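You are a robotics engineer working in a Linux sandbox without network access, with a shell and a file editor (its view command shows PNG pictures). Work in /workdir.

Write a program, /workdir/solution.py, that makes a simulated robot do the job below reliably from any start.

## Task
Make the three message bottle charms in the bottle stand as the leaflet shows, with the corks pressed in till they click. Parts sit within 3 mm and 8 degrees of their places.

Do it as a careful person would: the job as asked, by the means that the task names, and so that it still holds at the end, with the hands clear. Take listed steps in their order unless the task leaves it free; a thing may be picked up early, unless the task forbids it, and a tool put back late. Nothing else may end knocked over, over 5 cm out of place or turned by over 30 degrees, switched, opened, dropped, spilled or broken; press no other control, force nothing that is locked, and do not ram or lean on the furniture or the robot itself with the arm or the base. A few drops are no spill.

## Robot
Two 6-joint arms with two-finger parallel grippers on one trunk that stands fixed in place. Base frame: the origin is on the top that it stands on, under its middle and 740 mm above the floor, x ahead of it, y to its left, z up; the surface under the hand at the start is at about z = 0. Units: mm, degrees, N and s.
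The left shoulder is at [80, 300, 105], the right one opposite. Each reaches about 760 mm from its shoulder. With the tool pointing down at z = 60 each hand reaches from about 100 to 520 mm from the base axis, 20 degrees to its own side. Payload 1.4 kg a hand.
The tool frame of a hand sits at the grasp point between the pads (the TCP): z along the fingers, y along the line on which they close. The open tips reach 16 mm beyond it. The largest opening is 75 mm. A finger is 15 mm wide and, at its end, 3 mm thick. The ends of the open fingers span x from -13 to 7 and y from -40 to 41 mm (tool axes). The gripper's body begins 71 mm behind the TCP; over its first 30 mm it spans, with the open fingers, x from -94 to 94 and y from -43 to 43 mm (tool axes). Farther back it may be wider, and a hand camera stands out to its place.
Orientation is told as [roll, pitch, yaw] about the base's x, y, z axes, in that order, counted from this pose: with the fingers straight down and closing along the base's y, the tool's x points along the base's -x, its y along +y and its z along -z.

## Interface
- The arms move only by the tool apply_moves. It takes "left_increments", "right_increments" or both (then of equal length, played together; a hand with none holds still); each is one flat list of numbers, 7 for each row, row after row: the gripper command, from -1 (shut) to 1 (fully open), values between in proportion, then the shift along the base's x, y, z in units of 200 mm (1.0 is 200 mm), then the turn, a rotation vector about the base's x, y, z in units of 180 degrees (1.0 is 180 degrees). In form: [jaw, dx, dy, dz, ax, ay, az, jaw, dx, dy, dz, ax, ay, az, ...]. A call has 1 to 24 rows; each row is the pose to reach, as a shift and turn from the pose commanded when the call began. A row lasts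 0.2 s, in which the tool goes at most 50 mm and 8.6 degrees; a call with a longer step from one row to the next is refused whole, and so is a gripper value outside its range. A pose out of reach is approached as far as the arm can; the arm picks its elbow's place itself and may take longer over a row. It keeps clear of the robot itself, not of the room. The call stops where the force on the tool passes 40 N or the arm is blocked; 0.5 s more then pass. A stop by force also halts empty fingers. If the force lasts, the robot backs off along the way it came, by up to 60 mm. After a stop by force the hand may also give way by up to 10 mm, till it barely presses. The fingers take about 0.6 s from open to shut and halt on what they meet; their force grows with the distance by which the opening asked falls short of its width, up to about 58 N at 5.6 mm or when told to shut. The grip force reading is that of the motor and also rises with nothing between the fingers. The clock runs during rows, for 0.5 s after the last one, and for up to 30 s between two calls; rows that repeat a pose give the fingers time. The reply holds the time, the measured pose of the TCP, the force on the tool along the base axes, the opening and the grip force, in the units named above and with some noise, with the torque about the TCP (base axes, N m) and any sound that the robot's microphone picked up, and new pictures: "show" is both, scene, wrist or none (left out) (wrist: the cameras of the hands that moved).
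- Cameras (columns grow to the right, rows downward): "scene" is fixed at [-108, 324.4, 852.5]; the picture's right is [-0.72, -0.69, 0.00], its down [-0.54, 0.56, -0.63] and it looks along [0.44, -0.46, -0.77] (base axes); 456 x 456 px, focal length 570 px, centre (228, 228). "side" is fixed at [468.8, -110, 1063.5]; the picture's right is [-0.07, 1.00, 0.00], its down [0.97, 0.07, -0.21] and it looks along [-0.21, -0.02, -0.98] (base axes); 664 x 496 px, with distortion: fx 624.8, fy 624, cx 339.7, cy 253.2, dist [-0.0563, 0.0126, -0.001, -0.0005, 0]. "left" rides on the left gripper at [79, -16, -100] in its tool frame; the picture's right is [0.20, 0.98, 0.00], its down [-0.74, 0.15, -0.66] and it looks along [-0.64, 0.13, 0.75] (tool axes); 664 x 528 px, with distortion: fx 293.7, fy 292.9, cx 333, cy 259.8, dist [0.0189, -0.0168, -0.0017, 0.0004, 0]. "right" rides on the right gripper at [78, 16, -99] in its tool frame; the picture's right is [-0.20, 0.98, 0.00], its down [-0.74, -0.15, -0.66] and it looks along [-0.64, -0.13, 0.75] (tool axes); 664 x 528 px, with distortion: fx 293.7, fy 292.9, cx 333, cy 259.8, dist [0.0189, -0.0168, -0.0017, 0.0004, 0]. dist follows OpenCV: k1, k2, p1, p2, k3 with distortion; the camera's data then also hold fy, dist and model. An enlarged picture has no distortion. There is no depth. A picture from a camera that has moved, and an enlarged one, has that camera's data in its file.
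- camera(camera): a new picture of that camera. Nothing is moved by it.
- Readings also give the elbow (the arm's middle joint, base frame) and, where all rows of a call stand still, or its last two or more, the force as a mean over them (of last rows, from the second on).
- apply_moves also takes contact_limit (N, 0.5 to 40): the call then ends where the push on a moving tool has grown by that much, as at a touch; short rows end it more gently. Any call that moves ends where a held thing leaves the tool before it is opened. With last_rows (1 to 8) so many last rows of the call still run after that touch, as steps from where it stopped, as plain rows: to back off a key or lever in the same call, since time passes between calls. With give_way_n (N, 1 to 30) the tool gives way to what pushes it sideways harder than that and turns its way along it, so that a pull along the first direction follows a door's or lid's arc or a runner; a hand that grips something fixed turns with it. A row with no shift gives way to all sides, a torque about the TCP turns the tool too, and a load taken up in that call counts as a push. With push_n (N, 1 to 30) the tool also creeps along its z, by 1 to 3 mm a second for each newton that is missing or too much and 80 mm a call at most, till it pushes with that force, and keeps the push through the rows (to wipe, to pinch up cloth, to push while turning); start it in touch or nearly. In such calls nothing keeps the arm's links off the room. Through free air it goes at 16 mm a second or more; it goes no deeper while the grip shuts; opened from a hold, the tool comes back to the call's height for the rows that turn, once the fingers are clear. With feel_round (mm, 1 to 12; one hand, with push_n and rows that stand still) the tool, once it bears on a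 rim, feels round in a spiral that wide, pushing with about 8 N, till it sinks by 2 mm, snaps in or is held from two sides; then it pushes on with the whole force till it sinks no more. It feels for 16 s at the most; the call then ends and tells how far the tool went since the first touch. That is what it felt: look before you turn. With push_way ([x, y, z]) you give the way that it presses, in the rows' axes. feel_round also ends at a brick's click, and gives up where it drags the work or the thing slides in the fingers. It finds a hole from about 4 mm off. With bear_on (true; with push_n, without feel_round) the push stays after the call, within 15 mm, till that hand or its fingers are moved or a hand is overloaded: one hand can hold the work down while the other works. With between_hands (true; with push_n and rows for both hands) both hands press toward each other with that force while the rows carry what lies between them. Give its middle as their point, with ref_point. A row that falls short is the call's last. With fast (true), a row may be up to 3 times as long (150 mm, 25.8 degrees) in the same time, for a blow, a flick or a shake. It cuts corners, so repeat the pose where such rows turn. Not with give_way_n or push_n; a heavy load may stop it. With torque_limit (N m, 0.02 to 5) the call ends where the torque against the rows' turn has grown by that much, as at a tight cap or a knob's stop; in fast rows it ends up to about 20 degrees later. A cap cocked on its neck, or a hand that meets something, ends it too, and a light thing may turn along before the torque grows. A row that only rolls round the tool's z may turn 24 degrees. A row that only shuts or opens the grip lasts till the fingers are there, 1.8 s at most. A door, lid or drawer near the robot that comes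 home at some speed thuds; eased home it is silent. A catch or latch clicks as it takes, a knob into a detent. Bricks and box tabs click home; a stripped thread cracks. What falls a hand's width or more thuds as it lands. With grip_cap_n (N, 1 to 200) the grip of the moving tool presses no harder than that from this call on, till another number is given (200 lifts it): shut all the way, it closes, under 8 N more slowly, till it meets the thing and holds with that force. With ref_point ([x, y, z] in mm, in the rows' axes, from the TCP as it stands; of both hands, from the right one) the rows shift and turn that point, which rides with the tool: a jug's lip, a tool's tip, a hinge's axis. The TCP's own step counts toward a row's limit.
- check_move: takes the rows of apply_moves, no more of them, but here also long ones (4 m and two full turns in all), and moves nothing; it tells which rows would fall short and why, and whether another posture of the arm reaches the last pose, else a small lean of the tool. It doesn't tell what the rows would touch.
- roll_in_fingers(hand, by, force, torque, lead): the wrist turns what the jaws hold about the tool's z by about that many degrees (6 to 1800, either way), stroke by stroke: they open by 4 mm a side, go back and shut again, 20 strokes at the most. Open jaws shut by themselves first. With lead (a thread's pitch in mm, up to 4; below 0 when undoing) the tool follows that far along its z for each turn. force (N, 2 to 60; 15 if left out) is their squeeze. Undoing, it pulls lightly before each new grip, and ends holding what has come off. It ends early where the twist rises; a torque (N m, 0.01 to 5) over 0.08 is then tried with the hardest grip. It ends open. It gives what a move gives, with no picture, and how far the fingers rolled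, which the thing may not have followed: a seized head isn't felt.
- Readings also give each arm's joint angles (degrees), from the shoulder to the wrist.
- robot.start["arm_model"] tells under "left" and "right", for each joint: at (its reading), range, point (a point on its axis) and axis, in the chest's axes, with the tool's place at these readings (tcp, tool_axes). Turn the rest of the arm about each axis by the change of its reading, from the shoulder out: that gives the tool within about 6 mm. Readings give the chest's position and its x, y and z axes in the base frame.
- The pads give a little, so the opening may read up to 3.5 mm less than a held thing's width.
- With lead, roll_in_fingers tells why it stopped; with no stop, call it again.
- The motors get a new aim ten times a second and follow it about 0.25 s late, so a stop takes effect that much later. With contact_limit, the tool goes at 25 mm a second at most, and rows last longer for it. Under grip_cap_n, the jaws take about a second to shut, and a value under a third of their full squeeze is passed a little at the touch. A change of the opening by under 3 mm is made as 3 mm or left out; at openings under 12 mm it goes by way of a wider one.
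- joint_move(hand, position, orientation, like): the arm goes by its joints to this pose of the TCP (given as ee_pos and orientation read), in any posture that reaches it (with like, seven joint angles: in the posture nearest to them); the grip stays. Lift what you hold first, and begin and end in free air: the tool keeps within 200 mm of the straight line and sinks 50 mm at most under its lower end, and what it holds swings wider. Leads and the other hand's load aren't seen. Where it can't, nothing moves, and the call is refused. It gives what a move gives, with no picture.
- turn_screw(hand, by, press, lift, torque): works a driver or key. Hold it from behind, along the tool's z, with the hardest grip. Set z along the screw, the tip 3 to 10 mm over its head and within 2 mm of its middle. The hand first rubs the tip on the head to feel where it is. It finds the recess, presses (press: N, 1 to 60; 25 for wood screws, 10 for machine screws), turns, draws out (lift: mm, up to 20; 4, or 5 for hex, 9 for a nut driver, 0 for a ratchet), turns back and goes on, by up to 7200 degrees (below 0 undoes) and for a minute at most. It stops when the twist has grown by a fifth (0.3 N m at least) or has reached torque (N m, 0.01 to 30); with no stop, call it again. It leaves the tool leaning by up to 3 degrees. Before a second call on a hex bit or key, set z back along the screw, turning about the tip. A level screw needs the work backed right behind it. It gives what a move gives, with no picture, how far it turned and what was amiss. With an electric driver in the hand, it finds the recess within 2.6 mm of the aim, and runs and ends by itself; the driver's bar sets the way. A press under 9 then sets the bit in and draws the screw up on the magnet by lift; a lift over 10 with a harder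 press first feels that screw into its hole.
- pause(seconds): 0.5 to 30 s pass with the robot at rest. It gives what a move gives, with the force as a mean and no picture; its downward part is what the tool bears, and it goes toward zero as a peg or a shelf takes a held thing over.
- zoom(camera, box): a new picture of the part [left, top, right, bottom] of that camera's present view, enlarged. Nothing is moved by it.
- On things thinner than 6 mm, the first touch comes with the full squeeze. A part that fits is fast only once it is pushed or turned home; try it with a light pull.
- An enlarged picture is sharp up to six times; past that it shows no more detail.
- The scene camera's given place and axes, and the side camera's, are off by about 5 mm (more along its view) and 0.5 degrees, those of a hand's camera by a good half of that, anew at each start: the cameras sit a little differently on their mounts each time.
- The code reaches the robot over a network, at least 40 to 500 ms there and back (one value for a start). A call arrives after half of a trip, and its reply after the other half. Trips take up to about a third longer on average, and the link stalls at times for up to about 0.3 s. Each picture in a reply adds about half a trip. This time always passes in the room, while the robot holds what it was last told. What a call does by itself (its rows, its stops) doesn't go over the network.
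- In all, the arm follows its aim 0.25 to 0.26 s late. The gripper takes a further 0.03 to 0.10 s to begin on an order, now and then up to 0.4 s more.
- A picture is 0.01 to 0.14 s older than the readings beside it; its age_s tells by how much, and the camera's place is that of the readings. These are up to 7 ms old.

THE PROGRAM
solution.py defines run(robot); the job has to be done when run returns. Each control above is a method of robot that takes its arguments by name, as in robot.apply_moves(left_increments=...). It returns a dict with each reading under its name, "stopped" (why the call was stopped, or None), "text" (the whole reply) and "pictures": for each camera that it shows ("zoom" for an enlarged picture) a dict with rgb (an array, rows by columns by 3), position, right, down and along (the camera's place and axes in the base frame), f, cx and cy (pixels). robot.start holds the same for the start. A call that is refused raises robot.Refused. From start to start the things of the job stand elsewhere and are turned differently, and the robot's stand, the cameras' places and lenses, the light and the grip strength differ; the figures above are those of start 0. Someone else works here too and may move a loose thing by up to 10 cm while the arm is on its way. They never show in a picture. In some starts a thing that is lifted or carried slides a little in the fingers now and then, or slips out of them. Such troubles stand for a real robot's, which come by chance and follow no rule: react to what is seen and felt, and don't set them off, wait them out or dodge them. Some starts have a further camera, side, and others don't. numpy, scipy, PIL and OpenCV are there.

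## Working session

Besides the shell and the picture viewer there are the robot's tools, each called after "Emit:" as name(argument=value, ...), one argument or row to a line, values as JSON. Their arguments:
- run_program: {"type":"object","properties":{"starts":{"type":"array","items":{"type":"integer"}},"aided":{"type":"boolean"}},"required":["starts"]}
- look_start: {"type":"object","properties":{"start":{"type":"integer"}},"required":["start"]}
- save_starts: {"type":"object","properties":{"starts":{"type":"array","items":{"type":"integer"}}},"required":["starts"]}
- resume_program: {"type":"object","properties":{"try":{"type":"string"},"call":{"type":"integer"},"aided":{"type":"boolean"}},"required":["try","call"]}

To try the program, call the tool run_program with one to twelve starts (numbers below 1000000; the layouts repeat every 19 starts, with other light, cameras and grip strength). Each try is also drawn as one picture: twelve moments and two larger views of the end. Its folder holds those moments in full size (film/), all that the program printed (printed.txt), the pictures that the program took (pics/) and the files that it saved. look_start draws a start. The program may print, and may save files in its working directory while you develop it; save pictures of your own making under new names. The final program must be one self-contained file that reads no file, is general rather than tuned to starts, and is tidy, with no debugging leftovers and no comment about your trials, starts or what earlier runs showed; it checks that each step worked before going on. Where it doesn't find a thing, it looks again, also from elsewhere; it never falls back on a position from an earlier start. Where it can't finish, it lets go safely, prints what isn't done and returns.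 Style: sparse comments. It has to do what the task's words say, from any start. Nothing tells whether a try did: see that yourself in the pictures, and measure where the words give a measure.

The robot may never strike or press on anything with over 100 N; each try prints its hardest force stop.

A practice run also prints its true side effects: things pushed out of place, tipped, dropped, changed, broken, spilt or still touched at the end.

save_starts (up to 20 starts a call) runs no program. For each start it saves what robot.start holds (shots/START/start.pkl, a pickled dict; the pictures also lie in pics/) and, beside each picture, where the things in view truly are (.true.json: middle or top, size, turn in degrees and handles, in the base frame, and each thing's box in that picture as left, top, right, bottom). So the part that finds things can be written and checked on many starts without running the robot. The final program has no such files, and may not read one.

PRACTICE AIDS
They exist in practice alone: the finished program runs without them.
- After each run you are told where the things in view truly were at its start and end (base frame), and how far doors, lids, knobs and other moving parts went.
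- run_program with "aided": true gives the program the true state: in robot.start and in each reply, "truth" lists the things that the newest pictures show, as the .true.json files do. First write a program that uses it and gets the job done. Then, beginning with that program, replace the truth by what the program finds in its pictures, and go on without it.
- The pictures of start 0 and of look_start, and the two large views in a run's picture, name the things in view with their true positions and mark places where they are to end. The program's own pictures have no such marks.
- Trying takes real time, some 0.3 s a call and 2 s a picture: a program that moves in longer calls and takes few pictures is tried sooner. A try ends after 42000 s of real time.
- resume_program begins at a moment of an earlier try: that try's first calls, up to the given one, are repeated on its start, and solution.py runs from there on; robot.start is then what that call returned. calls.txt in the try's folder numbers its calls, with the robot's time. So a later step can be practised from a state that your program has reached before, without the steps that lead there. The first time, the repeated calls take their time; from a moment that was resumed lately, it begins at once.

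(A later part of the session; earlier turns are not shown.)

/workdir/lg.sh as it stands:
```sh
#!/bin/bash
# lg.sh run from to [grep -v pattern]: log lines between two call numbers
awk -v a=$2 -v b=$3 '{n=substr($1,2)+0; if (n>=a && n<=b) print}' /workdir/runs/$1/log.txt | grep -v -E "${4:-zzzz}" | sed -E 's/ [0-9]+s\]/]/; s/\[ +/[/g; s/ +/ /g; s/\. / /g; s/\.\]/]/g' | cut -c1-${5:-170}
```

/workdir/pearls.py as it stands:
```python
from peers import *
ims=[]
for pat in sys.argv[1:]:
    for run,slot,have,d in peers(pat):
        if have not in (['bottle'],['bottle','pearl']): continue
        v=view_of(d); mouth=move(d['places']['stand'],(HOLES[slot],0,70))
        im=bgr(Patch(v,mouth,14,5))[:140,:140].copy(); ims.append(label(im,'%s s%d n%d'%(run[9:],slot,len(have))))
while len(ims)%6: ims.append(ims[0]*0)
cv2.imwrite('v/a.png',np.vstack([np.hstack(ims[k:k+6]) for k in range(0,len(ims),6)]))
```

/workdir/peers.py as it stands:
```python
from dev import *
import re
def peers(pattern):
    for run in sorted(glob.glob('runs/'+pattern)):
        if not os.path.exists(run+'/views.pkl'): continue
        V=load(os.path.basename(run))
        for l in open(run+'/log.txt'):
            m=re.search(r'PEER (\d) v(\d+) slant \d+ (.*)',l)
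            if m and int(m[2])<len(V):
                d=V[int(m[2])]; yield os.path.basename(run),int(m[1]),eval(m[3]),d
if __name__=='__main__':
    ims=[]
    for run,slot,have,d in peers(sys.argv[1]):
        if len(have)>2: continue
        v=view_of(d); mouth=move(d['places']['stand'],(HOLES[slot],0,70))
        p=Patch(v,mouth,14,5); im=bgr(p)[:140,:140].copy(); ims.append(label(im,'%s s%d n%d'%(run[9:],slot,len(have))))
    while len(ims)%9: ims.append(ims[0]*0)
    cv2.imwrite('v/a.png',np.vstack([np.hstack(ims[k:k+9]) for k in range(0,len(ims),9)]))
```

View /workdir/v/a.png

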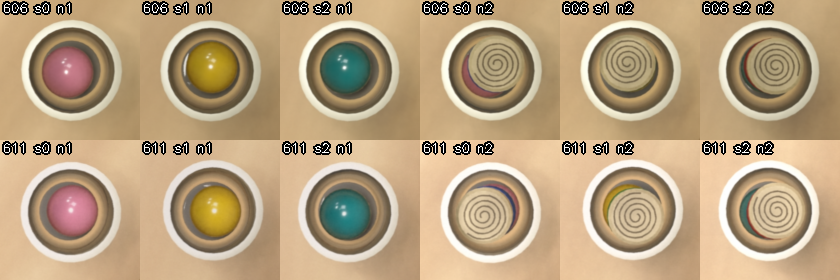

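Emit:
run_program(
  starts=[612,613,614,615,616,617,618,619,620,621,622,623],
)

```text
start 612: the program ran to its end; ended at 1285 s after 797 calls; force stops 0; side effects: none; picture: runs/057_start612/film.png
truly, at the start (base frame, mm): charm bottle middle [366.0, 124.0, 37.0], turned -101.0 degrees; pink glass pearl middle [349.0, -505.0, 15.0], turned -120.0 degrees; blue paper scroll middle [340.0, -400.0, 23.0], turned 4.0 degrees; charm bottle middle [313.0, 160.0, 37.0], turned 76.0 degrees; yellow glass pearl middle [450.0, -580.0, 15.0], turned -68.0 degrees; green paper scroll middle [323.0, -571.0, 23.0], turned 61.0 degrees; charm bottle middle [294.0, -38.0, 37.0], turned 78.0 degrees; red paper scroll middle [361.0, -360.0, 23.0], turned -134.0 degrees; cork stopper middle [347.0, 32.0, 18.0], turned -150.0 degrees; cork stopper middle [470.0, 86.0, 18.0], turned -86.0 degrees; cork stopper middle [475.0, -8.0, 18.0], turned -70.0 degrees; floral fabric middle [387.0, 330.0, 24.0], its own corners [[320.0, 420.0, 5.0], [261.0, 324.0, 0.0], [400.0, 241.0, 26.0], [510.0, 243.0, 1.0]], 23% lying open; bottle stand middle [317.0, -197.0, 11.0], turned -90.0 degrees; black glass pearl middle [310.0, -445.0, 18.0], turned -99.0 degrees; scroll board middle [356.0, -477.0, 9.0], turned -99.0 degrees; bottle charm leaflet middle [624.0, -231.0, 133.0], turned -92.0 degrees
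truly, at the end (base frame, mm): charm bottle middle [317.0, -197.0, 41.0], turned -135.0 degrees; pink glass pearl middle [317.0, -140.0, 22.0], turned -70.0 degrees; charm bottle middle [318.0, -141.0, 41.0], turned 26.0 degrees; yellow glass pearl middle [316.0, -197.0, 22.0], turned 107.0 degrees; green paper scroll middle [318.0, -197.0, 43.0], turned 127.0 degrees; charm bottle middle [317.0, -252.0, 41.0], turned 113.0 degrees; teal glass pearl middle [318.0, -252.0, 22.0], turned -29.0 degrees; red paper scroll middle [318.0, -253.0, 43.0], turned -106.0 degrees; cork stopper middle [318.0, -141.0, 76.0], turned 90.0 degrees; cork stopper middle [317.0, -252.0, 76.0], turned -87.0 degrees; cork stopper middle [317.0, -197.0, 76.0], turned -90.0 degrees; floral fabric middle [387.0, 330.0, 24.0], its own corners [[320.0, 420.0, 5.0], [261.0, 324.0, 0.0], [400.0, 241.0, 26.0], [510.0, 243.0, 1.0]], 23% lying open; bottle stand middle [317.0, -197.0, 11.0], turned -90.0 degrees; black glass pearl middle [310.0, -445.0, 18.0], turned -99.0 degrees
T124 install bottle 0 the bottle does not go in
T207 install bottle 2 the bottle is not in the stand
T475 install cork 0 no room to take the cork

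start 613: the program ran to its end; ended at 759 s after 581 calls; force stops 0; side effects: none; picture: runs/057_start613/film.png
truly, at the start (base frame, mm): charm bottle middle [240.0, -113.0, 37.0], turned 86.0 degrees; pink glass pearl middle [395.0, -498.0, 15.0], turned 166.0 degrees; blue paper scroll middle [377.0, -558.0, 23.0], turned -45.0 degrees; charm bottle middle [396.0, 0.0, 10.0], turned 86.0 degrees; yellow glass pearl middle [325.0, -677.0, 15.0], turned 142.0 degrees; green paper scroll middle [247.0, -417.0, 15.0], turned 69.0 degrees; charm bottle middle [349.0, -51.0, 37.0], turned 87.0 degrees; teal glass pearl middle [390.0, -663.0, 15.0], turned 27.0 degrees; red paper scroll middle [393.0, -615.0, 23.0], turned 12.0 degrees; cork stopper middle [239.0, 119.0, 10.0], turned -96.0 degrees; cork stopper middle [268.0, -153.0, 18.0], turned 166.0 degrees; cork stopper middle [335.0, 2.0, 18.0], turned -62.0 degrees; black glass pearl middle [222.0, -535.0, 18.0], turned -90.0 degrees; scroll board middle [272.0, -560.0, 9.0], turned -90.0 degrees; floral fabric middle [287.0, 230.0, 24.0], its own corners [[220.0, 320.0, 5.0], [161.0, 224.0, 0.0], [300.0, 141.0, 26.0], [410.0, 143.0, 1.0]], 23% lying open; purple paper scroll middle [332.0, -584.0, 23.0], turned -90.0 degrees
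truly, at the end (base frame, mm): charm bottle middle [218.0, -241.0, 41.0], turned 55.0 degrees; pink glass pearl middle [218.0, -240.0, 22.0], turned -140.0 degrees; blue paper scroll middle [218.0, -242.0, 43.0], turned 2.0 degrees; charm bottle middle [217.0, -353.0, 41.0], turned 74.0 degrees; yellow glass pearl middle [217.0, -298.0, 22.0], turned -157.0 degrees; green paper scroll middle [218.0, -297.0, 43.0], turned 82.0 degrees; charm bottle middle [217.0, -297.0, 41.0], turned 17.0 degrees; teal glass pearl middle [218.0, -354.0, 22.0], turned 170.0 degrees; red paper scroll middle [217.0, -353.0, 43.0], turned 23.0 degrees; cork stopper middle [217.0, -353.0, 76.0], turned -88.0 degrees; cork stopper middle [218.0, -241.0, 76.0], turned 89.0 degrees; cork stopper middle [217.0, -297.0, 76.0], turned -90.0 degrees; floral fabric middle [287.0, 230.0, 24.0], its own corners [[220.0, 320.0, 5.0], [161.0, 224.0, 0.0], [300.0, 141.0, 26.0], [410.0, 143.0, 1.0]], 23% lying open; bottle stand middle [217.0, -297.0, 11.0], turned -90.0 degrees; bottle charm leaflet middle [522.0, -180.0, 133.0], turned -91.0 degrees

start 614: the program ran to its end; ended at 795 s after 573 calls; force stops 0; side effects: none; picture: runs/057_start614/film.png
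truly, at the start (base frame, mm): charm bottle middle [387.0, 68.0, 37.0], turned 126.0 degrees; pink glass pearl middle [372.0, -318.0, 7.0], turned 53.0 degrees; blue paper scroll middle [264.0, -578.0, 23.0], turned -159.0 degrees; charm bottle middle [231.0, -76.0, 37.0], turned 50.0 degrees; yellow glass pearl middle [363.0, -383.0, 15.0], turned -80.0 degrees; green paper scroll middle [346.0, -479.0, 23.0], turned -160.0 degrees; charm bottle middle [265.0, -27.0, 37.0], turned -180.0 degrees; teal glass pearl middle [224.0, -361.0, 15.0], turned -153.0 degrees; red paper scroll middle [242.0, -501.0, 23.0], turned -178.0 degrees; cork stopper middle [302.0, 146.0, 18.0], turned -93.0 degrees; cork stopper middle [350.0, 202.0, 10.0], turned 87.0 degrees; cork stopper middle [257.0, 140.0, 18.0], turned -161.0 degrees; bottle charm leaflet middle [528.0, -257.0, 133.0], turned -91.0 degrees; floral fabric middle [287.0, 330.0, 24.0], its own corners [[220.0, 420.0, 5.0], [161.0, 324.0, 0.0], [300.0, 241.0, 26.0], [410.0, 243.0, 1.0]], 23% lying open; purple paper scroll middle [317.0, -492.0, 23.0], turned -91.0 degrees; bottle stand middle [217.0, -197.0, 11.0], turned -90.0 degrees
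truly, at the end (base frame, mm): charm bottle middle [218.0, -253.0, 41.0], turned 59.0 degrees; pink glass pearl middle [216.0, -141.0, 22.0], turned 52.0 degrees; blue paper scroll middle [218.0, -141.0, 43.0], turned -62.0 degrees; charm bottle middle [217.0, -141.0, 41.0], turned 44.0 degrees; yellow glass pearl middle [216.0, -196.0, 22.0], turned -37.0 degrees; green paper scroll middle [217.0, -197.0, 43.0], turned -94.0 degrees; charm bottle middle [217.0, -197.0, 41.0], turned 137.0 degrees; teal glass pearl middle [217.0, -254.0, 22.0], turned -154.0 degrees; red paper scroll middle [219.0, -253.0, 43.0], turned -131.0 degrees; cork stopper middle [217.0, -197.0, 76.0], turned -89.0 degrees; cork stopper middle [218.0, -253.0, 76.0], turned 88.0 degrees; cork stopper middle [217.0, -141.0, 76.0], turned -91.0 degrees; floral fabric middle [287.0, 330.0, 24.0], its own corners [[220.0, 420.0, 5.0], [161.0, 324.0, 0.0], [300.0, 241.0, 26.0], [410.0, 243.0, 1.0]], 23% lying open; bottle stand middle [217.0, -197.0, 11.0], turned -90.0 degrees; black glass pearl middle [208.0, -439.0, 18.0], turned -91.0 degrees; bottle charm leaflet middle [528.0, -257.0, 133.0], turned -91.0 degrees

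start 615: the program ran to its end; ended at 801 s after 586 calls; force stops 0; side effects: none; picture: runs/057_start615/film.png
truly, at the start (base frame, mm): charm bottle middle [382.0, 68.0, 37.0], turned 52.0 degrees; pink glass pearl middle [448.0, -476.0, 15.0], turned 162.0 degrees; blue paper scroll middle [447.0, -569.0, 23.0], turned 73.0 degrees; charm bottle middle [348.0, 167.0, 37.0], turned 72.0 degrees; yellow glass pearl middle [355.0, -550.0, 15.0], turned -16.0 degrees; green paper scroll middle [351.0, -379.0, 23.0], turned 158.0 degrees; charm bottle middle [405.0, 175.0, 37.0], turned 161.0 degrees; teal glass pearl middle [450.0, -422.0, 15.0], turned 24.0 degrees; red paper scroll middle [302.0, -540.0, 23.0], turned 156.0 degrees; cork stopper middle [472.0, -11.0, 18.0], turned -131.0 degrees; cork stopper middle [468.0, 203.0, 14.0], turned 66.0 degrees; cork stopper middle [482.0, 84.0, 18.0], turned -129.0 degrees; floral fabric middle [387.0, 330.0, 24.0], its own corners [[320.0, 420.0, 5.0], [261.0, 324.0, 0.0], [400.0, 241.0, 26.0], [510.0, 243.0, 1.0]], 23% lying open; black glass pearl middle [313.0, -425.0, 18.0], turned -93.0 degrees; scroll board middle [361.0, -453.0, 9.0], turned -93.0 degrees; purple paper scroll middle [419.0, -481.0, 23.0], turned -93.0 degrees
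truly, at the end (base frame, mm): charm bottle middle [317.0, -141.0, 41.0], turned 39.0 degrees; pink glass pearl middle [318.0, -142.0, 22.0], turned -159.0 degrees; blue paper scroll middle [317.0, -141.0, 43.0], turned 141.0 degrees; charm bottle middle [317.0, -197.0, 41.0], turned 31.0 degrees; yellow glass pearl middle [318.0, -196.0, 22.0], turned 116.0 degrees; charm bottle middle [317.0, -253.0, 41.0], turned 113.0 degrees; teal glass pearl middle [317.0, -254.0, 22.0], turned 45.0 degrees; red paper scroll middle [316.0, -253.0, 43.0], turned -109.0 degrees; cork stopper middle [317.0, -197.0, 76.0], turned -88.0 degrees; cork stopper middle [317.0, -141.0, 76.0], turned 89.0 degrees; cork stopper middle [317.0, -253.0, 76.0], turned -93.0 degrees; bottle stand middle [317.0, -197.0, 11.0], turned -90.0 degrees; floral fabric middle [387.0, 330.0, 24.0], its own corners [[320.0, 420.0, 5.0], [261.0, 324.0, 0.0], [400.0, 241.0, 26.0], [510.0, 243.0, 1.0]], 23% lying open

start 616: the program ran to its end; ended at 866 s after 596 calls; force stops 0; side effects: none; picture: runs/057_start616/film.png
truly, at the start (base frame, mm): charm bottle middle [368.0, 173.0, 37.0], turned 60.0 degrees; pink glass pearl middle [464.0, -457.0, 15.0], turned -78.0 degrees; blue paper scroll middle [450.0, -416.0, 23.0], turned -54.0 degrees; charm bottle middle [532.0, 105.0, 10.0], turned 84.0 degrees; yellow glass pearl middle [442.0, -319.0, 7.0], turned -149.0 degrees; green paper scroll middle [499.0, -581.0, 15.0], turned -15.0 degrees; charm bottle middle [353.0, 33.0, 37.0], turned 103.0 degrees; teal glass pearl middle [486.0, -370.0, 15.0], turned -55.0 degrees; red paper scroll middle [446.0, -362.0, 23.0], turned 32.0 degrees; cork stopper middle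 [370.0, -37.0, 18.0], turned 35.0 degrees; cork stopper middle [478.0, 21.0, 18.0], turned 164.0 degrees; cork stopper middle [316.0, -43.0, 18.0], turned -93.0 degrees; floral fabric middle [387.0, 330.0, 24.0], its own corners [[320.0, 420.0, 5.0], [261.0, 324.0, 0.0], [400.0, 241.0, 26.0], [510.0, 243.0, 1.0]], 23% lying open; bottle stand middle [317.0, -197.0, 11.0], turned -90.0 degrees; black glass pearl middle [307.0, -427.0, 18.0], turned -90.0 degrees; scroll board middle [357.0, -452.0, 9.0], turned -90.0 degrees
truly, at the end (base frame, mm): charm bottle middle [317.0, -197.0, 41.0], turned 25.0 degrees; pink glass pearl middle [316.0, -141.0, 22.0], turned 72.0 degrees; blue paper scroll middle [318.0, -140.0, 43.0], turned 2.0 degrees; charm bottle middle [317.0, -253.0, 41.0], turned 97.0 degrees; yellow glass pearl middle [316.0, -197.0, 22.0], turned 153.0 degrees; green paper scroll middle [318.0, -197.0, 43.0], turned 35.0 degrees; charm bottle middle [317.0, -141.0, 41.0], turned 89.0 degrees; teal glass pearl middle [317.0, -253.0, 22.0], turned 65.0 degrees; red paper scroll middle [317.0, -254.0, 43.0], turned 53.0 degrees; cork stopper middle [317.0, -197.0, 76.0], turned 92.0 degrees; cork stopper middle [317.0, -253.0, 76.0], turned 91.0 degrees; cork stopper middle [317.0, -141.0, 76.0], turned -90.0 degrees; floral fabric middle [387.0, 330.0, 24.0], its own corners [[320.0, 420.0, 5.0], [261.0, 324.0, 0.0], [400.0, 241.0, 26.0], [510.0, 243.0, 1.0]], 23% lying open; bottle stand middle [317.0, -197.0, 11.0], turned -90.0 degrees

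start 617: the program ran to its end; ended at 1068 s after 650 calls; force stops 0; side effects: none; picture: runs/057_start617/film.png
truly, at the start (base frame, mm): charm bottle middle [317.0, -175.0, 29.0], turned -131.0 degrees; pink glass pearl middle [376.0, -594.0, 15.0], turned 17.0 degrees; blue paper scroll middle [388.0, -671.0, 23.0], turned 153.0 degrees; charm bottle middle [375.0, -175.0, 29.0], turned 145.0 degrees; yellow glass pearl middle [312.0, -672.0, 15.0], turned 18.0 degrees; green paper scroll middle [271.0, -663.0, 23.0], turned 152.0 degrees; charm bottle middle [246.0, 91.0, 37.0], turned 58.0 degrees; teal glass pearl middle [297.0, -615.0, 15.0], turned -122.0 degrees; red paper scroll middle [295.0, -461.0, 23.0], turned 12.0 degrees; cork stopper middle [345.0, 12.0, 18.0], turned -64.0 degrees; cork stopper middle [341.0, -59.0, 18.0], turned 138.0 degrees; cork stopper middle [238.0, 37.0, 18.0], turned 96.0 degrees; bottle charm leaflet middle [527.0, -297.0, 133.0], turned -90.0 degrees; floral fabric middle [287.0, 230.0, 24.0], its own corners [[220.0, 320.0, 5.0], [161.0, 224.0, 0.0], [300.0, 141.0, 26.0], [410.0, 143.0, 1.0]], 23% lying open; bottle stand middle [217.0, -297.0, 11.0], turned -90.0 degrees; scroll board middle [274.0, -557.0, 9.0], turned -90.0 degrees
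truly, at the end (base frame, mm): charm bottle middle [217.0, -241.0, 41.0], turned -152.0 degrees; pink glass pearl middle [216.0, -241.0, 22.0], turned -12.0 degrees; blue paper scroll middle [218.0, -241.0, 43.0], turned -161.0 degrees; charm bottle middle [217.0, -297.0, 41.0], turned 100.0 degrees; yellow glass pearl middle [218.0, -296.0, 22.0], turned -33.0 degrees; green paper scroll middle [217.0, -298.0, 43.0], turned -172.0 degrees; charm bottle middle [217.0, -353.0, 41.0], turned -61.0 degrees; teal glass pearl middle [216.0, -353.0, 22.0], turned -145.0 degrees; red paper scroll middle [218.0, -354.0, 43.0], turned 9.0 degrees; cork stopper middle [217.0, -297.0, 76.0], turned -90.0 degrees; cork stopper middle [217.0, -241.0, 76.0], turned -90.0 degrees; cork stopper middle [217.0, -353.0, 76.0], turned -93.0 degrees; bottle stand middle [217.0, -297.0, 11.0], turned -90.0 degrees; stamp leaflet middle [489.0, 639.0, 403.0], turned -90.0 degrees; floral fabric middle [287.0, 230.0, 24.0], its own corners [[220.0, 320.0, 5.0], [161.0, 224.0, 0.0], [300.0, 141.0, 26.0], [410.0, 143.0, 1.0]], 23% lying open; bottle charm leaflet middle [527.0, -297.0, 133.0], turned -90.0 degrees

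start 618: the program ran to its end; ended at 908 s after 638 calls; force stops 0; side effects: none; picture: runs/057_start618/film.png
truly, at the start (base frame, mm): charm bottle middle [454.0, -75.0, 22.0], turned 78.0 degrees; pink glass pearl middle [399.0, -593.0, 15.0], turned 53.0 degrees; blue paper scroll middle [316.0, -445.0, 23.0], turned -24.0 degrees; charm bottle middle [471.0, -46.0, 10.0], turned 79.0 degrees; yellow glass pearl middle [316.0, -485.0, 15.0], turned 151.0 degrees; green paper scroll middle [447.0, -674.0, 15.0], turned 30.0 degrees; charm bottle middle [321.0, 33.0, 37.0], turned 167.0 degrees; teal glass pearl middle [268.0, -447.0, 15.0], turned -84.0 degrees; red paper scroll middle [309.0, -569.0, 23.0], turned 143.0 degrees; cork stopper middle [465.0, -197.0, 10.0], turned 137.0 degrees; cork stopper middle [419.0, -13.0, 18.0], turned -53.0 degrees; cork stopper middle [263.0, -139.0, 18.0], turned 26.0 degrees; black glass pearl middle [257.0, -527.0, 18.0], turned -90.0 degrees; floral fabric middle [337.0, 230.0, 24.0], its own corners [[270.0, 320.0, 5.0], [211.0, 224.0, 0.0], [350.0, 141.0, 26.0], [460.0, 143.0, 1.0]], 23% lying open; scroll board middle [307.0, -552.0, 9.0], turned -90.0 degrees; purple paper scroll middle [367.0, -577.0, 23.0], turned -90.0 degrees
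truly, at the end (base frame, mm): charm bottle middle [267.0, -297.0, 41.0], turned 143.0 degrees; pink glass pearl middle [267.0, -242.0, 22.0], turned 106.0 degrees; blue paper scroll middle [266.0, -240.0, 43.0], turned 25.0 degrees; charm bottle middle [267.0, -353.0, 41.0], turned 24.0 degrees; yellow glass pearl middle [267.0, -297.0, 22.0], turned 120.0 degrees; green paper scroll middle [267.0, -296.0, 43.0], turned 62.0 degrees; charm bottle middle [267.0, -241.0, 41.0], turned 130.0 degrees; teal glass pearl middle [268.0, -352.0, 22.0], turned -68.0 degrees; red paper scroll middle [265.0, -353.0, 43.0], turned 178.0 degrees; cork stopper middle [267.0, -297.0, 76.0], turned 92.0 degrees; cork stopper middle [267.0, -353.0, 76.0], turned -91.0 degrees; cork stopper middle [267.0, -241.0, 76.0], turned 90.0 degrees; bottle stand middle [267.0, -297.0, 11.0], turned -90.0 degrees; floral fabric middle [337.0, 230.0, 24.0], its own corners [[270.0, 320.0, 5.0], [211.0, 224.0, 0.0], [350.0, 141.0, 26.0], [460.0, 143.0, 1.0]], 23% lying open; bottle charm leaflet middle [574.0, -283.0, 133.0], turned -89.0 degrees

start 619: the program ran to its end; ended at 853 s after 551 calls; force stops 0; side effects: none; picture: runs/057_start619/film.png
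truly, at the start (base frame, mm): charm bottle middle [296.0, -5.0, 37.0], turned 36.0 degrees; pink glass pearl middle [444.0, -646.0, 7.0], turned 110.0 degrees; blue paper scroll middle [410.0, -665.0, 23.0], turned -50.0 degrees; charm bottle middle [306.0, 77.0, 37.0], turned 47.0 degrees; yellow glass pearl middle [305.0, -559.0, 15.0], turned 144.0 degrees; green paper scroll middle [450.0, -518.0, 15.0], turned 24.0 degrees; charm bottle middle [383.0, 91.0, 29.0], turned 73.0 degrees; teal glass pearl middle [338.0, -583.0, 15.0], turned -23.0 degrees; red paper scroll middle [383.0, -434.0, 23.0], turned -78.0 degrees; cork stopper middle [368.0, -151.0, 18.0], turned -15.0 degrees; cork stopper middle [458.0, -146.0, 11.0], turned -27.0 degrees; cork stopper middle [255.0, -143.0, 18.0], turned 89.0 degrees; floral fabric middle [337.0, 230.0, 24.0], its own corners [[270.0, 320.0, 5.0], [211.0, 224.0, 0.0], [350.0, 141.0, 26.0], [460.0, 143.0, 1.0]], 23% lying open; black glass pearl middle [257.0, -527.0, 18.0], turned -90.0 degrees; scroll board middle [307.0, -552.0, 9.0], turned -90.0 degrees; purple paper scroll middle [367.0, -577.0, 23.0], turned -90.0 degrees
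truly, at the end (base frame, mm): charm bottle middle [267.0, -240.0, 41.0], turned -2.0 degrees; pink glass pearl middle [268.0, -241.0, 22.0], turned 122.0 degrees; blue paper scroll middle [267.0, -240.0, 43.0], turned 6.0 degrees; charm bottle middle [267.0, -297.0, 41.0], turned -12.0 degrees; green paper scroll middle [267.0, -295.0, 43.0], turned 68.0 degrees; charm bottle middle [267.0, -353.0, 41.0], turned 40.0 degrees; red paper scroll middle [266.0, -352.0, 43.0], turned -74.0 degrees; cork stopper middle [267.0, -297.0, 76.0], turned 89.0 degrees; cork stopper middle [267.0, -353.0, 76.0], turned -89.0 degrees; cork stopper middle [267.0, -240.0, 76.0], turned 89.0 degrees; bottle stand middle [267.0, -297.0, 11.0], turned -90.0 degrees; floral fabric middle [337.0, 230.0, 24.0], its own corners [[270.0, 320.0, 5.0], [211.0, 224.0, 0.0], [350.0, 141.0, 26.0], [460.0, 143.0, 1.0]], 23% lying open; stamp leaflet middle [539.0, 639.0, 403.0], turned -90.0 degrees

start 620: the program ran to its end; ended at 794 s after 568 calls; force stops 0; side effects: none; picture: runs/057_start620/film.png
truly, at the start (base frame, mm): charm bottle middle [522.0, 102.0, 10.0], turned 86.0 degrees; pink glass pearl middle [352.0, -471.0, 15.0], turned -132.0 degrees; blue paper scroll middle [331.0, -385.0, 23.0], turned 23.0 degrees; charm bottle middle [433.0, -44.0, 37.0], turned -27.0 degrees; yellow glass pearl middle [493.0, -501.0, 7.0], turned -91.0 degrees; green paper scroll middle [337.0, -347.0, 23.0], turned -164.0 degrees; charm bottle middle [325.0, -50.0, 37.0], turned -59.0 degrees; teal glass pearl middle [418.0, -553.0, 15.0], turned 109.0 degrees; red paper scroll middle [435.0, -473.0, 23.0], turned -140.0 degrees; cork stopper middle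 [418.0, 179.0, 18.0], turned -114.0 degrees; cork stopper middle [355.0, 144.0, 18.0], turned -53.0 degrees; cork stopper middle [462.0, 77.0, 18.0], turned -99.0 degrees; floral fabric middle [387.0, 330.0, 24.0], its own corners [[320.0, 420.0, 5.0], [261.0, 324.0, 0.0], [400.0, 241.0, 26.0], [510.0, 243.0, 1.0]], 23% lying open; black glass pearl middle [299.0, -419.0, 18.0], turned -91.0 degrees; scroll board middle [348.0, -444.0, 9.0], turned -91.0 degrees; purple paper scroll middle [408.0, -470.0, 23.0], turned -91.0 degrees
truly, at the end (base frame, mm): charm bottle middle [317.0, -253.0, 41.0], turned 21.0 degrees; pink glass pearl middle [316.0, -142.0, 22.0], turned -57.0 degrees; blue paper scroll middle [318.0, -141.0, 43.0], turned 68.0 degrees; charm bottle middle [317.0, -197.0, 41.0], turned -44.0 degrees; yellow glass pearl middle [318.0, -198.0, 22.0], turned -52.0 degrees; green paper scroll middle [317.0, -196.0, 43.0], turned -133.0 degrees; charm bottle middle [317.0, -141.0, 41.0], turned -73.0 degrees; red paper scroll middle [318.0, -253.0, 43.0], turned -97.0 degrees; cork stopper middle [317.0, -253.0, 76.0], turned 92.0 degrees; cork stopper middle [317.0, -197.0, 76.0], turned 91.0 degrees; cork stopper middle [317.0, -141.0, 76.0], turned 90.0 degrees; black glass pearl middle [299.0, -419.0, 18.0], turned -91.0 degrees; bottle stand middle [317.0, -197.0, 11.0], turned -90.0 degrees; floral fabric middle [387.0, 330.0, 24.0], its own corners [[320.0, 420.0, 5.0], [261.0, 324.0, 0.0], [400.0, 241.0, 26.0], [510.0, 243.0, 1.0]], 23% lying open; scroll board middle [348.0, -444.0, 9.0], turned -91.0 degrees

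start 621: the program ran to its end; ended at 955 s after 671 calls; force stops 0; side effects: none; picture: runs/057_start621/film.png
truly, at the start (base frame, mm): charm bottle middle [420.0, -13.0, 10.0], turned 89.0 degrees; pink glass pearl middle [223.0, -369.0, 7.0], turned -2.0 degrees; blue paper scroll middle [271.0, -566.0, 23.0], turned 58.0 degrees; charm bottle middle [382.0, 181.0, 10.0], turned 179.0 degrees; yellow glass pearl middle [288.0, -461.0, 15.0], turned 153.0 degrees; green paper scroll middle [225.0, -415.0, 23.0], turned 165.0 degrees; charm bottle middle [262.0, 120.0, 37.0], turned -113.0 degrees; teal glass pearl middle [240.0, -571.0, 15.0], turned -61.0 degrees; red paper scroll middle [237.0, -494.0, 23.0], turned -18.0 degrees; cork stopper middle [402.0, 86.0, 10.0], turned -101.0 degrees; cork stopper middle [466.0, -57.0, 10.0], turned 8.0 degrees; cork stopper middle [209.0, 125.0, 18.0], turned 39.0 degrees; bottle charm leaflet middle [521.0, -321.0, 133.0], turned -91.0 degrees; floral fabric middle [288.0, 280.0, 22.0], its own corners [[221.0, 371.0, 5.0], [161.0, 274.0, 0.0], [300.0, 191.0, 23.0], [410.0, 196.0, 1.0]], 23% lying open; bottle stand middle [217.0, -247.0, 11.0], turned -90.0 degrees; purple paper scroll middle [317.0, -527.0, 23.0], turned -90.0 degrees
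truly, at the end (base frame, mm): charm bottle middle [217.0, -247.0, 41.0], turned -142.0 degrees; pink glass pearl middle [218.0, -190.0, 22.0], turned 126.0 degrees; blue paper scroll middle [217.0, -192.0, 43.0], turned 143.0 degrees; charm bottle middle [217.0, -303.0, 41.0], turned 123.0 degrees; yellow glass pearl middle [218.0, -246.0, 22.0], turned 172.0 degrees; green paper scroll middle [216.0, -247.0, 43.0], turned 173.0 degrees; charm bottle middle [217.0, -191.0, 41.0], turned -172.0 degrees; teal glass pearl middle [216.0, -303.0, 22.0], turned -67.0 degrees; red paper scroll middle [218.0, -304.0, 43.0], turned 6.0 degrees; cork stopper middle [217.0, -303.0, 76.0], turned -92.0 degrees; cork stopper middle [217.0, -191.0, 76.0], turned 88.0 degrees; cork stopper middle [217.0, -247.0, 76.0], turned -93.0 degrees; floral fabric middle [295.0, 278.0, 21.0], its own corners [[220.0, 370.0, 6.0], [161.0, 274.0, 0.0], [340.0, 168.0, 26.0], [444.0, 213.0, 0.0]], 24% lying open; bottle stand middle [217.0, -247.0, 11.0], turned -90.0 degrees; bottle charm leaflet middle [521.0, -321.0, 133.0], turned -91.0 degrees
fabric 11 False

start 622: the program ran to its end; ended at 922 s after 693 calls; force stops 0; side effects: none; picture: runs/057_start622/film.png
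truly, at the start (base frame, mm): charm bottle middle [417.0, -26.0, 10.0], turned -88.0 degrees; pink glass pearl middle [192.0, -452.0, 15.0], turned 63.0 degrees; blue paper scroll middle [289.0, -589.0, 23.0], turned -18.0 degrees; charm bottle middle [374.0, -101.0, 37.0], turned 17.0 degrees; yellow glass pearl middle [347.0, -644.0, 15.0], turned -59.0 degrees; green paper scroll middle [351.0, -513.0, 23.0], turned 6.0 degrees; charm bottle middle [349.0, 136.0, 10.0], turned 169.0 degrees; teal glass pearl middle [257.0, -485.0, 15.0], turned 93.0 degrees; red paper scroll middle [379.0, -535.0, 23.0], turned -84.0 degrees; cork stopper middle [340.0, -233.0, 10.0], turned -78.0 degrees; cork stopper middle [459.0, 58.0, 10.0], turned 10.0 degrees; cork stopper middle [238.0, -203.0, 10.0], turned -91.0 degrees; black glass pearl middle [207.0, -527.0, 18.0], turned -90.0 degrees; scroll board middle [257.0, -552.0, 9.0], turned -90.0 degrees; floral fabric middle [287.0, 230.0, 23.0], its own corners [[220.0, 320.0, 5.0], [161.0, 224.0, 0.0], [297.0, 142.0, 24.0], [409.0, 142.0, 2.0]], 22% lying open; purple paper scroll middle [317.0, -577.0, 23.0], turned -90.0 degrees
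truly, at the end (base frame, mm): charm bottle middle [218.0, -297.0, 41.0], turned 21.0 degrees; pink glass pearl middle [218.0, -241.0, 22.0], turned 131.0 degrees; blue paper scroll middle [216.0, -240.0, 43.0], turned 42.0 degrees; charm bottle middle [217.0, -241.0, 41.0], turned -21.0 degrees; yellow glass pearl middle [217.0, -297.0, 22.0], turned -46.0 degrees; green paper scroll middle [218.0, -297.0, 43.0], turned 29.0 degrees; charm bottle middle [217.0, -353.0, 41.0], turned 76.0 degrees; teal glass pearl middle [217.0, -352.0, 22.0], turned 123.0 degrees; red paper scroll middle [217.0, -353.0, 43.0], turned -77.0 degrees; cork stopper middle [218.0, -297.0, 76.0], turned -92.0 degrees; cork stopper middle [217.0, -353.0, 76.0], turned 92.0 degrees; cork stopper middle [217.0, -241.0, 76.0], turned -87.0 degrees; floral fabric middle [287.0, 230.0, 23.0], its own corners [[221.0, 320.0, 5.0], [161.0, 224.0, 0.0], [296.0, 142.0, 24.0], [410.0, 142.0, 2.0]], 23% lying open; bottle stand middle [217.0, -297.0, 11.0], turned -90.0 degrees; bottle charm leaflet middle [526.0, -302.0, 133.0], turned -91.0 degrees

start 623: the program ran to its end; ended at 944 s after 603 calls; force stops 0; side effects: none; picture: runs/057_start623/film.png
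truly, at the start (base frame, mm): charm bottle middle [329.0, 154.0, 37.0], turned 102.0 degrees; pink glass pearl middle [398.0, -587.0, 7.0], turned 11.0 degrees; blue paper scroll middle [394.0, -313.0, 6.0], turned 0.0 degrees; charm bottle middle [339.0, 20.0, 37.0], turned 148.0 degrees; yellow glass pearl middle [372.0, -505.0, 15.0], turned 161.0 degrees; green paper scroll middle [370.0, -379.0, 23.0], turned 45.0 degrees; charm bottle middle [518.0, 112.0, 10.0], turned 90.0 degrees; teal glass pearl middle [454.0, -404.0, 15.0], turned -55.0 degrees; red paper scroll middle [329.0, -344.0, 23.0], turned -27.0 degrees; cork stopper middle [483.0, 138.0, 10.0], turned 112.0 degrees; cork stopper middle [496.0, 45.0, 10.0], turned 26.0 degrees; cork stopper middle [345.0, 85.0, 18.0], turned -120.0 degrees; floral fabric middle [387.0, 330.0, 24.0], its own corners [[320.0, 420.0, 5.0], [261.0, 324.0, 0.0], [400.0, 241.0, 26.0], [510.0, 243.0, 1.0]], 23% lying open; bottle stand middle [317.0, -197.0, 11.0], turned -90.0 degrees; black glass pearl middle [307.0, -427.0, 18.0], turned -90.0 degrees; scroll board middle [357.0, -452.0, 9.0], turned -90.0 degrees
truly, at the end (base frame, mm): charm bottle middle [317.0, -197.0, 41.0], turned 64.0 degrees; pink glass pearl middle [318.0, -140.0, 22.0], turned 154.0 degrees; blue paper scroll middle [317.0, -142.0, 43.0], turned 24.0 degrees; charm bottle middle [317.0, -141.0, 41.0], turned 135.0 degrees; yellow glass pearl middle [317.0, -197.0, 22.0], turned -146.0 degrees; green paper scroll middle [317.0, -196.0, 43.0], turned 76.0 degrees; charm bottle middle [317.0, -252.0, 41.0], turned 35.0 degrees; teal glass pearl middle [316.0, -253.0, 22.0], turned -31.0 degrees; red paper scroll middle [317.0,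 -252.0, 43.0], turned -8.0 degrees; cork stopper middle [317.0, -252.0, 76.0], turned 89.0 degrees; cork stopper middle [317.0, -197.0, 76.0], turned -88.0 degrees; cork stopper middle [317.0, -141.0, 76.0], turned 87.0 degrees; floral fabric middle [387.0, 330.0, 24.0], its own corners [[320.0, 420.0, 5.0], [261.0, 324.0, 0.0], [400.0, 241.0, 26.0], [510.0, 243.0, 1.0]], 23% lying open; black glass pearl middle [307.0, -427.0, 18.0], turned -90.0 degrees; bottle stand middle [317.0, -197.0, 11.0], turned -90.0 degrees
```

```bash
cd /workdir; python3 pearls.py 057_start612 057_start615 057_start619 057_start620; ./lg.sh 057_start612 52 135 "command|NOT f|TEXT|seated" 150 | tail -62
```

```text
[72] jaw 0 {'grip_cap_n': 35} 19.0 34.2
[75] look v42 right [31 14 3 71 0 1] ['bo', 'st'] ASTRAY {'scroll board'} inno [0.8 0.2]
[76] gauge f26 bottle [311 -148 82.6] [0.01 -0 1 ] q0.53 at [-0.7 -0 25 ] ax [0 -0.01 -1 ] 
[77] line right left [-1.11 0.02 -0.27] 0.43 F [2.6 1.4 -0.8] w 19.0
[78] line right left [0.42 0.18 1.38] 0.27 F [-1.1 0.7 1 ] w 19.0
[79] look v44 right [31 14 7 66 1 1] ['bo', 'st'] ASTRAY {'scroll board'} inno [0.22 0.12]
[80] gauge f27 bottle [312.4 -149.2 63.5] [0 -0 1] q0.53 at [-0.7 -0 25 ] ax [0 -0.01 -1 ] 
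[81] line right left [-0.02 -0.37 0.96] 0.25 F [2.6 1.3 1.9] w 19.0
[82] line right left [0.49 -0.25 1.23] 0.36 F [-0.6 -0.1 0.6] w 19.0
[83] line right left [0.61 -0.38 7.63] 0.36 F [3 0.9 6.7] w 19.0
[84] WIGGLE right left [-0.47 0.15 7.43] F [-1.3 -2 3.6]
[85] line right left [-0.66 0.16 -1.97] 0.27 F [-1.9 -1 -2 ] w 19.0
[86] line right left [0.3 0.34 0.53] 0.27 F [-0.2 0.1 0.5] w 19.0
[87] look v46 right [31 14 8 66 1 1] ['bo', 'st'] ASTRAY {'scroll board'} inno [0.56 0.09]
[88] gauge f28 bottle [312.8 -149.7 62.3] [-0.01 0 1 ] q0.54 at [-0.7 -0.1 25 ] ax [0 -0 -1] 
[89] line right left [-0.01 -0.28 -0.15] 0.31 F [0.6 0.7 0.9] w 19.0
[90] line right left [-0.09 -0.33 0.16] 0.23 F [0.8 0.5 1.1] w 19.0
[91] line right left [0.06 -0.31 7.62] 0.49 F [2.1 1.9 4.7] w 18.7
[92] WIGGLE right left [-0.41 -0.33 7.68] F [-1.3 -1.3 2.9]
[93] line right left [-1.06 -0.57 -1.1 ] 0.09 F [-5.3 -3.4 -1.8] w 18.7
[94] line right left [0.83 0.42 1.86] 0.30 F [0.3 -0.1 1.1] w 18.7
[95] look v48 right [31 14 7 66 1 1] ['bo', 'st'] ASTRAY {'scroll board'} inno [0.39 0.14]
[96] gauge f29 bottle [312.9 -149.5 63.6] [-0.01 0 1 ] q0.53 at [-0.6 -0.1 25 ] ax [0 -0 -1] 
[97] line right left [-0.11 -0.26 0.07] 0.19 F [-0.1 0.1 -0.3] w 18.7
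[98] line right left [0.64 -0.21 0.75] 0.32 F [0 0.5 0.5] w 18.7
[99] line right left [-0.45 -0.58 -2.41] 0.21 F [-0.4 -0.4 -0.4] w 18.7
[100] line right left [-0.04 -0.1 0.57] 0.30 F [-1 -1.9 -0.7] w 18.7
[101] line right left [0.28 0.57 7.63] 0.41 F [2.9 2 6 ] w 18.7
[102] WIGGLE right left [-0.2 0.5 7.59] F [0.4 0.2 4.5]
[103] line right left [-0.59 0.34 -1.16] 0.37 F [-0.6 -0.6 -1 ] w 18.7
[104] line right left [0.72 1.05 1.28] 0.15 F [-0.1 -0.3 0.5] w 18.7
[105] look v50 right [32 15 7 66 1 1] ['bo', 'st'] ASTRAY {'scroll board'} inno [0.48 0.14]
[106] gauge f30 bottle [312.5 -148.9 63.3] [-0 0 1] q0.52 at [-0.7 -0.1 25 ] ax [0 -0 -1] 
[107] line right left [0.58 -0.45 0.44] 0.17 F [1.6 0.6 0.1] w 18.7
[108] line right left [0.07 -0.77 1.04] 0.19 F [0.3 -0.9 1.4] w 18.7
[109] line right left [-0.56 -0.05 -2.55] 0.24 F [-0.3 -1.5 -1.2] w 18.7
[110] line right left [-0.63 0.84 -0.15] 0.33 F [-1.2 -1.2 -0.7] w 18.7
[111] line right left [-0.23 1.3 -1.46] 0.29 F [0.4 -0.9 -0.2] w 18.7
[112] line right left [1.06 0.75 1.52] 0.16 F [-0.4 0.4 -0.3] w 18.7
[113] line right left [-0.1 0.05 7.5 ] 0.25 F [3.8 2.7 6.9] w 18.7
[114] WIGGLE right left [0.13 -1.19 7.76] F [-0.6 0.2 4 ]
[115] line right left [-1.33 -0.32 0.38] 0.23 F [-1.9 0.1 -0.5] w 18.7
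[116] line right left [0.38 0.63 2.04] 0.31 F [-0.2 0.7 0.7] w 18.7
[117] look v52 right [31 14 8 66 1 1] ['bo', 'st'] ASTRAY {'scroll board'} inno [0.65 0.17]
[118] gauge f31 bottle [311.6 -148.9 63.9] [0 -0 1] q0.53 at [-0.8 -0 24.9] ax [0 -0 -1] 
[119] line right left [-1.37 0.93 -1.47] 0.35 F [1 0.9 0.9] w 18.7
[120] line right left [0.43 -1.43 0.23] 0.25 F [0.3 1 0.1] w 18.7
[121] line right left [-0.57 -1.02 -1.84] 0.35 F [-0.9 -1.3 -1 ] w 18.7
[122] line right left [0.05 -0.34 0.75] 0.34 F [-1.5 -0.7 0.2] w 18.7
[123] line right left [1.17 0.81 7.78] 0.37 F [1.9 1 5.8] w 18.7
[124] WIGGLE right left [0.62 0.11 7.71] F [-1.2 -0.6 3.8]
[124] TROUBLE install bottle 0 the bottle does not go in
[126] look v54 right [35 -4 26 67 1 -2] ['bo'] ASTRAY {'stand', 'scroll board'} inno [1.12 0.25]
[127] gauge f32 bottle [232.1 -183.4 73.4] [-0 0.01 1 ] q0.53 at [-0.8 -0 24.8] ax [-0 -0 -1] 
[128] line right left [-0.39 -0 1.11] 0.25 F [0.2 0.3 0.4] w 18.7
[129] line right left [-0.25 -0.13 0.27] 0.25 F [0.1 1 0.8] w 18.7
[130] line right left [0.43 0.33 0.53] 0.27 F [-2.5 -0.1 -1.2] w 18.7
[131] line right left [0.36 0.24 1.51] 0.28 F [1.1 0.8 3 ] w 18.7
[132] jaw 35.5 {} 35.7 0.1
[134] look v56 right [35 -4 26 66 1 -3] ['bo'] ASTRAY {'stand', 'scroll board'} inno [0.54 0.09]
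[135] follow f33 bottle [232.1 -184.7 30.2] [0 0 1] 
[135] BEGIN install bottle 1 clock 228.8
```

```bash
cd /workdir; ./lg.sh 057_start612 0 70 "command|NOT f|TEXT|seated|line|seen f" 130 | head -40; ./lg.sh 057_start612 135 260 "command|NOT f|TEXT|seated|line|jaw|seen f" 130 | head -60
```

```text
[3] look v0 right [-68 -21 14 83 -23 98] ['sc', 'st'] inno [1.47 2.3 ]
[5] look v1 right [3 10 -4 81 -37 78] ['st', 'bo'] inno [9.24 0.74]
[8] look v2 right [9 -0 7 85 20 -97] ['sc', 'st'] inno [10.43 2.2 ]
[10] look v3 right [73 -16 28 82 28 -91] ['bo', 'st'] inno [4.93 0.8 ]
[13] look v4 right [-73 27 -25 85 -24 29] ['sc'] inno [3.05 0.4 ]
[17] look v5 left [-70 -3 -1 83 -24 111] ['bo', 'st'] inno [5.46 2.13]
[19] look v6 left [-54 -1 -6 84 -20 33] ['bo', 'st'] inno [1.94 0.49]
[21] look v7 left [-25 13 -17 83 28 -55] ['bo', 'st'] inno [2.52 0.61]
[23] look v8 left [-25 15 -10 77 17 -101] ['bo'] inno [1.99 0.28]
[26] look v9 right [-25 3 -8 80 8 -24] ['sc'] inno [1.07 0.45]
[38] look v20 right [-8 6 -11 82 -4 -8] ['sc'] inno [0.39 0.3 ]
[43] look v24 right [14 12 -15 79 -16 12] ['bo', 'sc', 'st'] inno [1.34 0.04]
[54] look v33 left [-34 12 -15 74 11 -34] ['bo', 'st'] inno [2.49 0.17]
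[59] look v37 left [-18 15 -21 82 -1 -19] ['bo'] inno [1.16 0.1 ]
[59] BEGIN install bottle 0 clock 113.5
[62] look v38 right [24 12 9 58 -27 22] ['bo', 'st'] inno [1.68 0.31]
[63] PLAN bottle [290 -36 38] [-0 -0 1] right home cost 1 at [0 -0 27] lean -0 open 33.5 fab 269 0s
[64] jaw 33.5 {} 33.7 0.2
[66] look v40 right [43 21 -5 72 0 64] ['bo', 'st'] ASTRAY {'scroll board'} inno [2.34 0.05]
[67] follow f25 bottle [289.6 -36 37.6] [-0 -0 1] 
[135] follow f33 bottle [232.1 -184.7 30.2] [0 0 1] 
[135] BEGIN install bottle 1 clock 228.8
[138] look v58 left [-16 11 3 61 15 -16] ['bo'] ASTRAY {'stand', 'scroll board'} inno [0.62 0.04]
[139] PLAN bottle [364 123 38] [-0 -0 1] right home cost 13 at [9.5 -0 24.5] lean 30 open 33.5 fab 97 0s
[143] look v60 right [54 38 -30 49 -2 -3] ['bo'] ASTRAY {'stand', 'scroll board'} inno [3.06 0.43]
[144] follow f35 bottle [362.8 123.8 38.4] [-0.01 -0.01 1 ] 
[154] look v62 right [37 17 -9 83 14 -52] ['bo', 'st'] ASTRAY {'scroll board'} inno [0.98 0.16]
[156] look v63 right [21 -19 37 40 -0 -2] ['bo', 'st'] ASTRAY {'scroll board'} inno [1.83 0.18]
[157] gauge f36 bottle [310.2 -206.5 81.4] [0.01 0 1 ] q0.61 at [8.7 0.1 23.8] ax [-0.5 -0.01 -0.87] 
[160] look v65 right [23 -18 41 35 1 0] ['bo', 'st'] ASTRAY {'scroll board'} inno [0.96 0.08]
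[161] gauge f37 bottle [312.3 -198.6 61.8] [0 0.01 1 ] q0.60 at [8.6 -0 23.5] ax [-0.5 -0 -0.87] 
[169] WIGGLE right left [-0.46 0.61 -1.03] F [1.1 -0.3 -1.1]
[174] look v67 right [-1 17 -2 85 -14 42] ['sc', 'st'] inno [0.73 0.09]
[175] PEER 1 v68 slant 0 []
[175] follow f38 bottle [311.5 -199.8 40.4] [0 -0.02 1 ] 
[175] BEGIN install bottle 2 clock 299.2
[178] look v69 left [-21 7 6 70 14 24] ['bo', 'st'] inno [1.06 0.21]
[179] PLAN bottle [311 159 38] [-0 0 1] right home cost 13 at [9.5 -0 24.5] lean 30 open 33.5 fab 91 0s
[183] look v71 right [62 38 -31 50 1 1] ['bo'] inno [1.13 0.33]
[184] follow f40 bottle [310.5 158.7 37.8] [-0.01 -0.01 1 ] 
[192] look v73 right [10 -23 39 42 -2 -4] ['bo', 'sc', 'st'] inno [1.51 0.18]
[193] gauge f41 bottle [307.3 -254.4 83.3] [-0 0 1] q0.60 at [9 0 24.2] ax [-0.49 0 -0.87] 
[196] look v75 right [10 -21 43 37 -2 -5] ['bo', 'sc', 'st'] inno [0.74 0.06]
[197] gauge f42 bottle [310.1 -256.6 61.3] [0.01 0.01 1 ] q0.62 at [8.9 0 24.4] ax [-0.5 0 -0.87] 
[201] WIGGLE right left [-0.41 -0.35 -1.44] F [-0.6 -0.6 -0.5]
[206] look v77 right [-15 12 4 83 -13 43] ['sc', 'st'] inno [0.98 0.32]
[207] PEER 2 v78 slant 0 []
[207] follow f43 bottle [310.4 -257.3 40.7] [0 -0.03 1 ] 
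[207] TROUBLE install bottle 2 the bottle is not in the stand
[207] BEGIN install bottle 0 clock 356.3
[209] look v79 right [16 -15 8 84 7 44] ['bo', 'sc', 'st'] inno [0.38 0.19]
[212] look v81 right [-28 18 12 79 -35 5] ['bo', 'sc', 'st'] inno [1.28 0.14]
[213] PLAN bottle [310 -256 41] [-0 0 1] right home cost 1 at [-0 0 27] lean -0 open 33.5 fab 468 0s
[216] look v83 right [10 6 12 70 1 2] ['bo', 'sc', 'st'] inno [1.11 0.14]
[217] follow f46 bottle [310.6 -255.7 41.4] [-0.01 -0 1 ] 
[225] look v85 right [30 14 4 70 1 22] ['bo', 'sc', 'st'] inno [1.14 0.3 ]
[226] gauge f47 bottle [310.8 -144.2 80.2] [0 0 1] q0.54 at [-0.4 0.1 24.9] ax [-0 -0 -1] 
[229] look v87 right [30 14 7 66 1 22] ['bo', 'sc', 'st'] inno [0.24 0.09]
[230] gauge f48 bottle [311.1 -143.9 63.3] [-0 0 1] q0.55 at [-0.4 0 24.8] ax [-0 -0 -1] 
[236] WIGGLE right left [-0.36 -0.14 0.58] F [-1.1 0.3 -0.7]
[241] look v89 right [9 16 -1 82 -15 52] ['bo', 'sc', 'st'] inno [1.15 0.11]
[242] PEER 0 v90 slant 1 []
[242] follow f49 bottle [311.4 -143.6 40.9] [0 -0 1] 
[242] BEGIN install bottle 2 clock 407.9
[244] look v91 right [-12 18 22 84 -24 58] ['st'] inno [0.56 0.09]
[245] PLAN bottle [232 -188 29] [-0 -0 1] right home cost 0 at [0 0 27] lean -0 open 33.5 fab 389 0s
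[248] look v93 right [33 -4 25 67 0 3] ['bo', 'sc', 'st'] inno [1.25 0.14]
[249] follow f51 bottle [231.7 -186.7 29.3] [0 0 1] 
[257] look v95 right [11 6 12 70 1 3] ['bo', 'sc', 'st'] inno [1.03 0.19]
[258] gauge f52 bottle [311.3 -254.8 86 ] [0 -0.01 1 ] q0.51 at [-1.1 0.3 26.1] ax [-0 -0.01 -1 ] 
```

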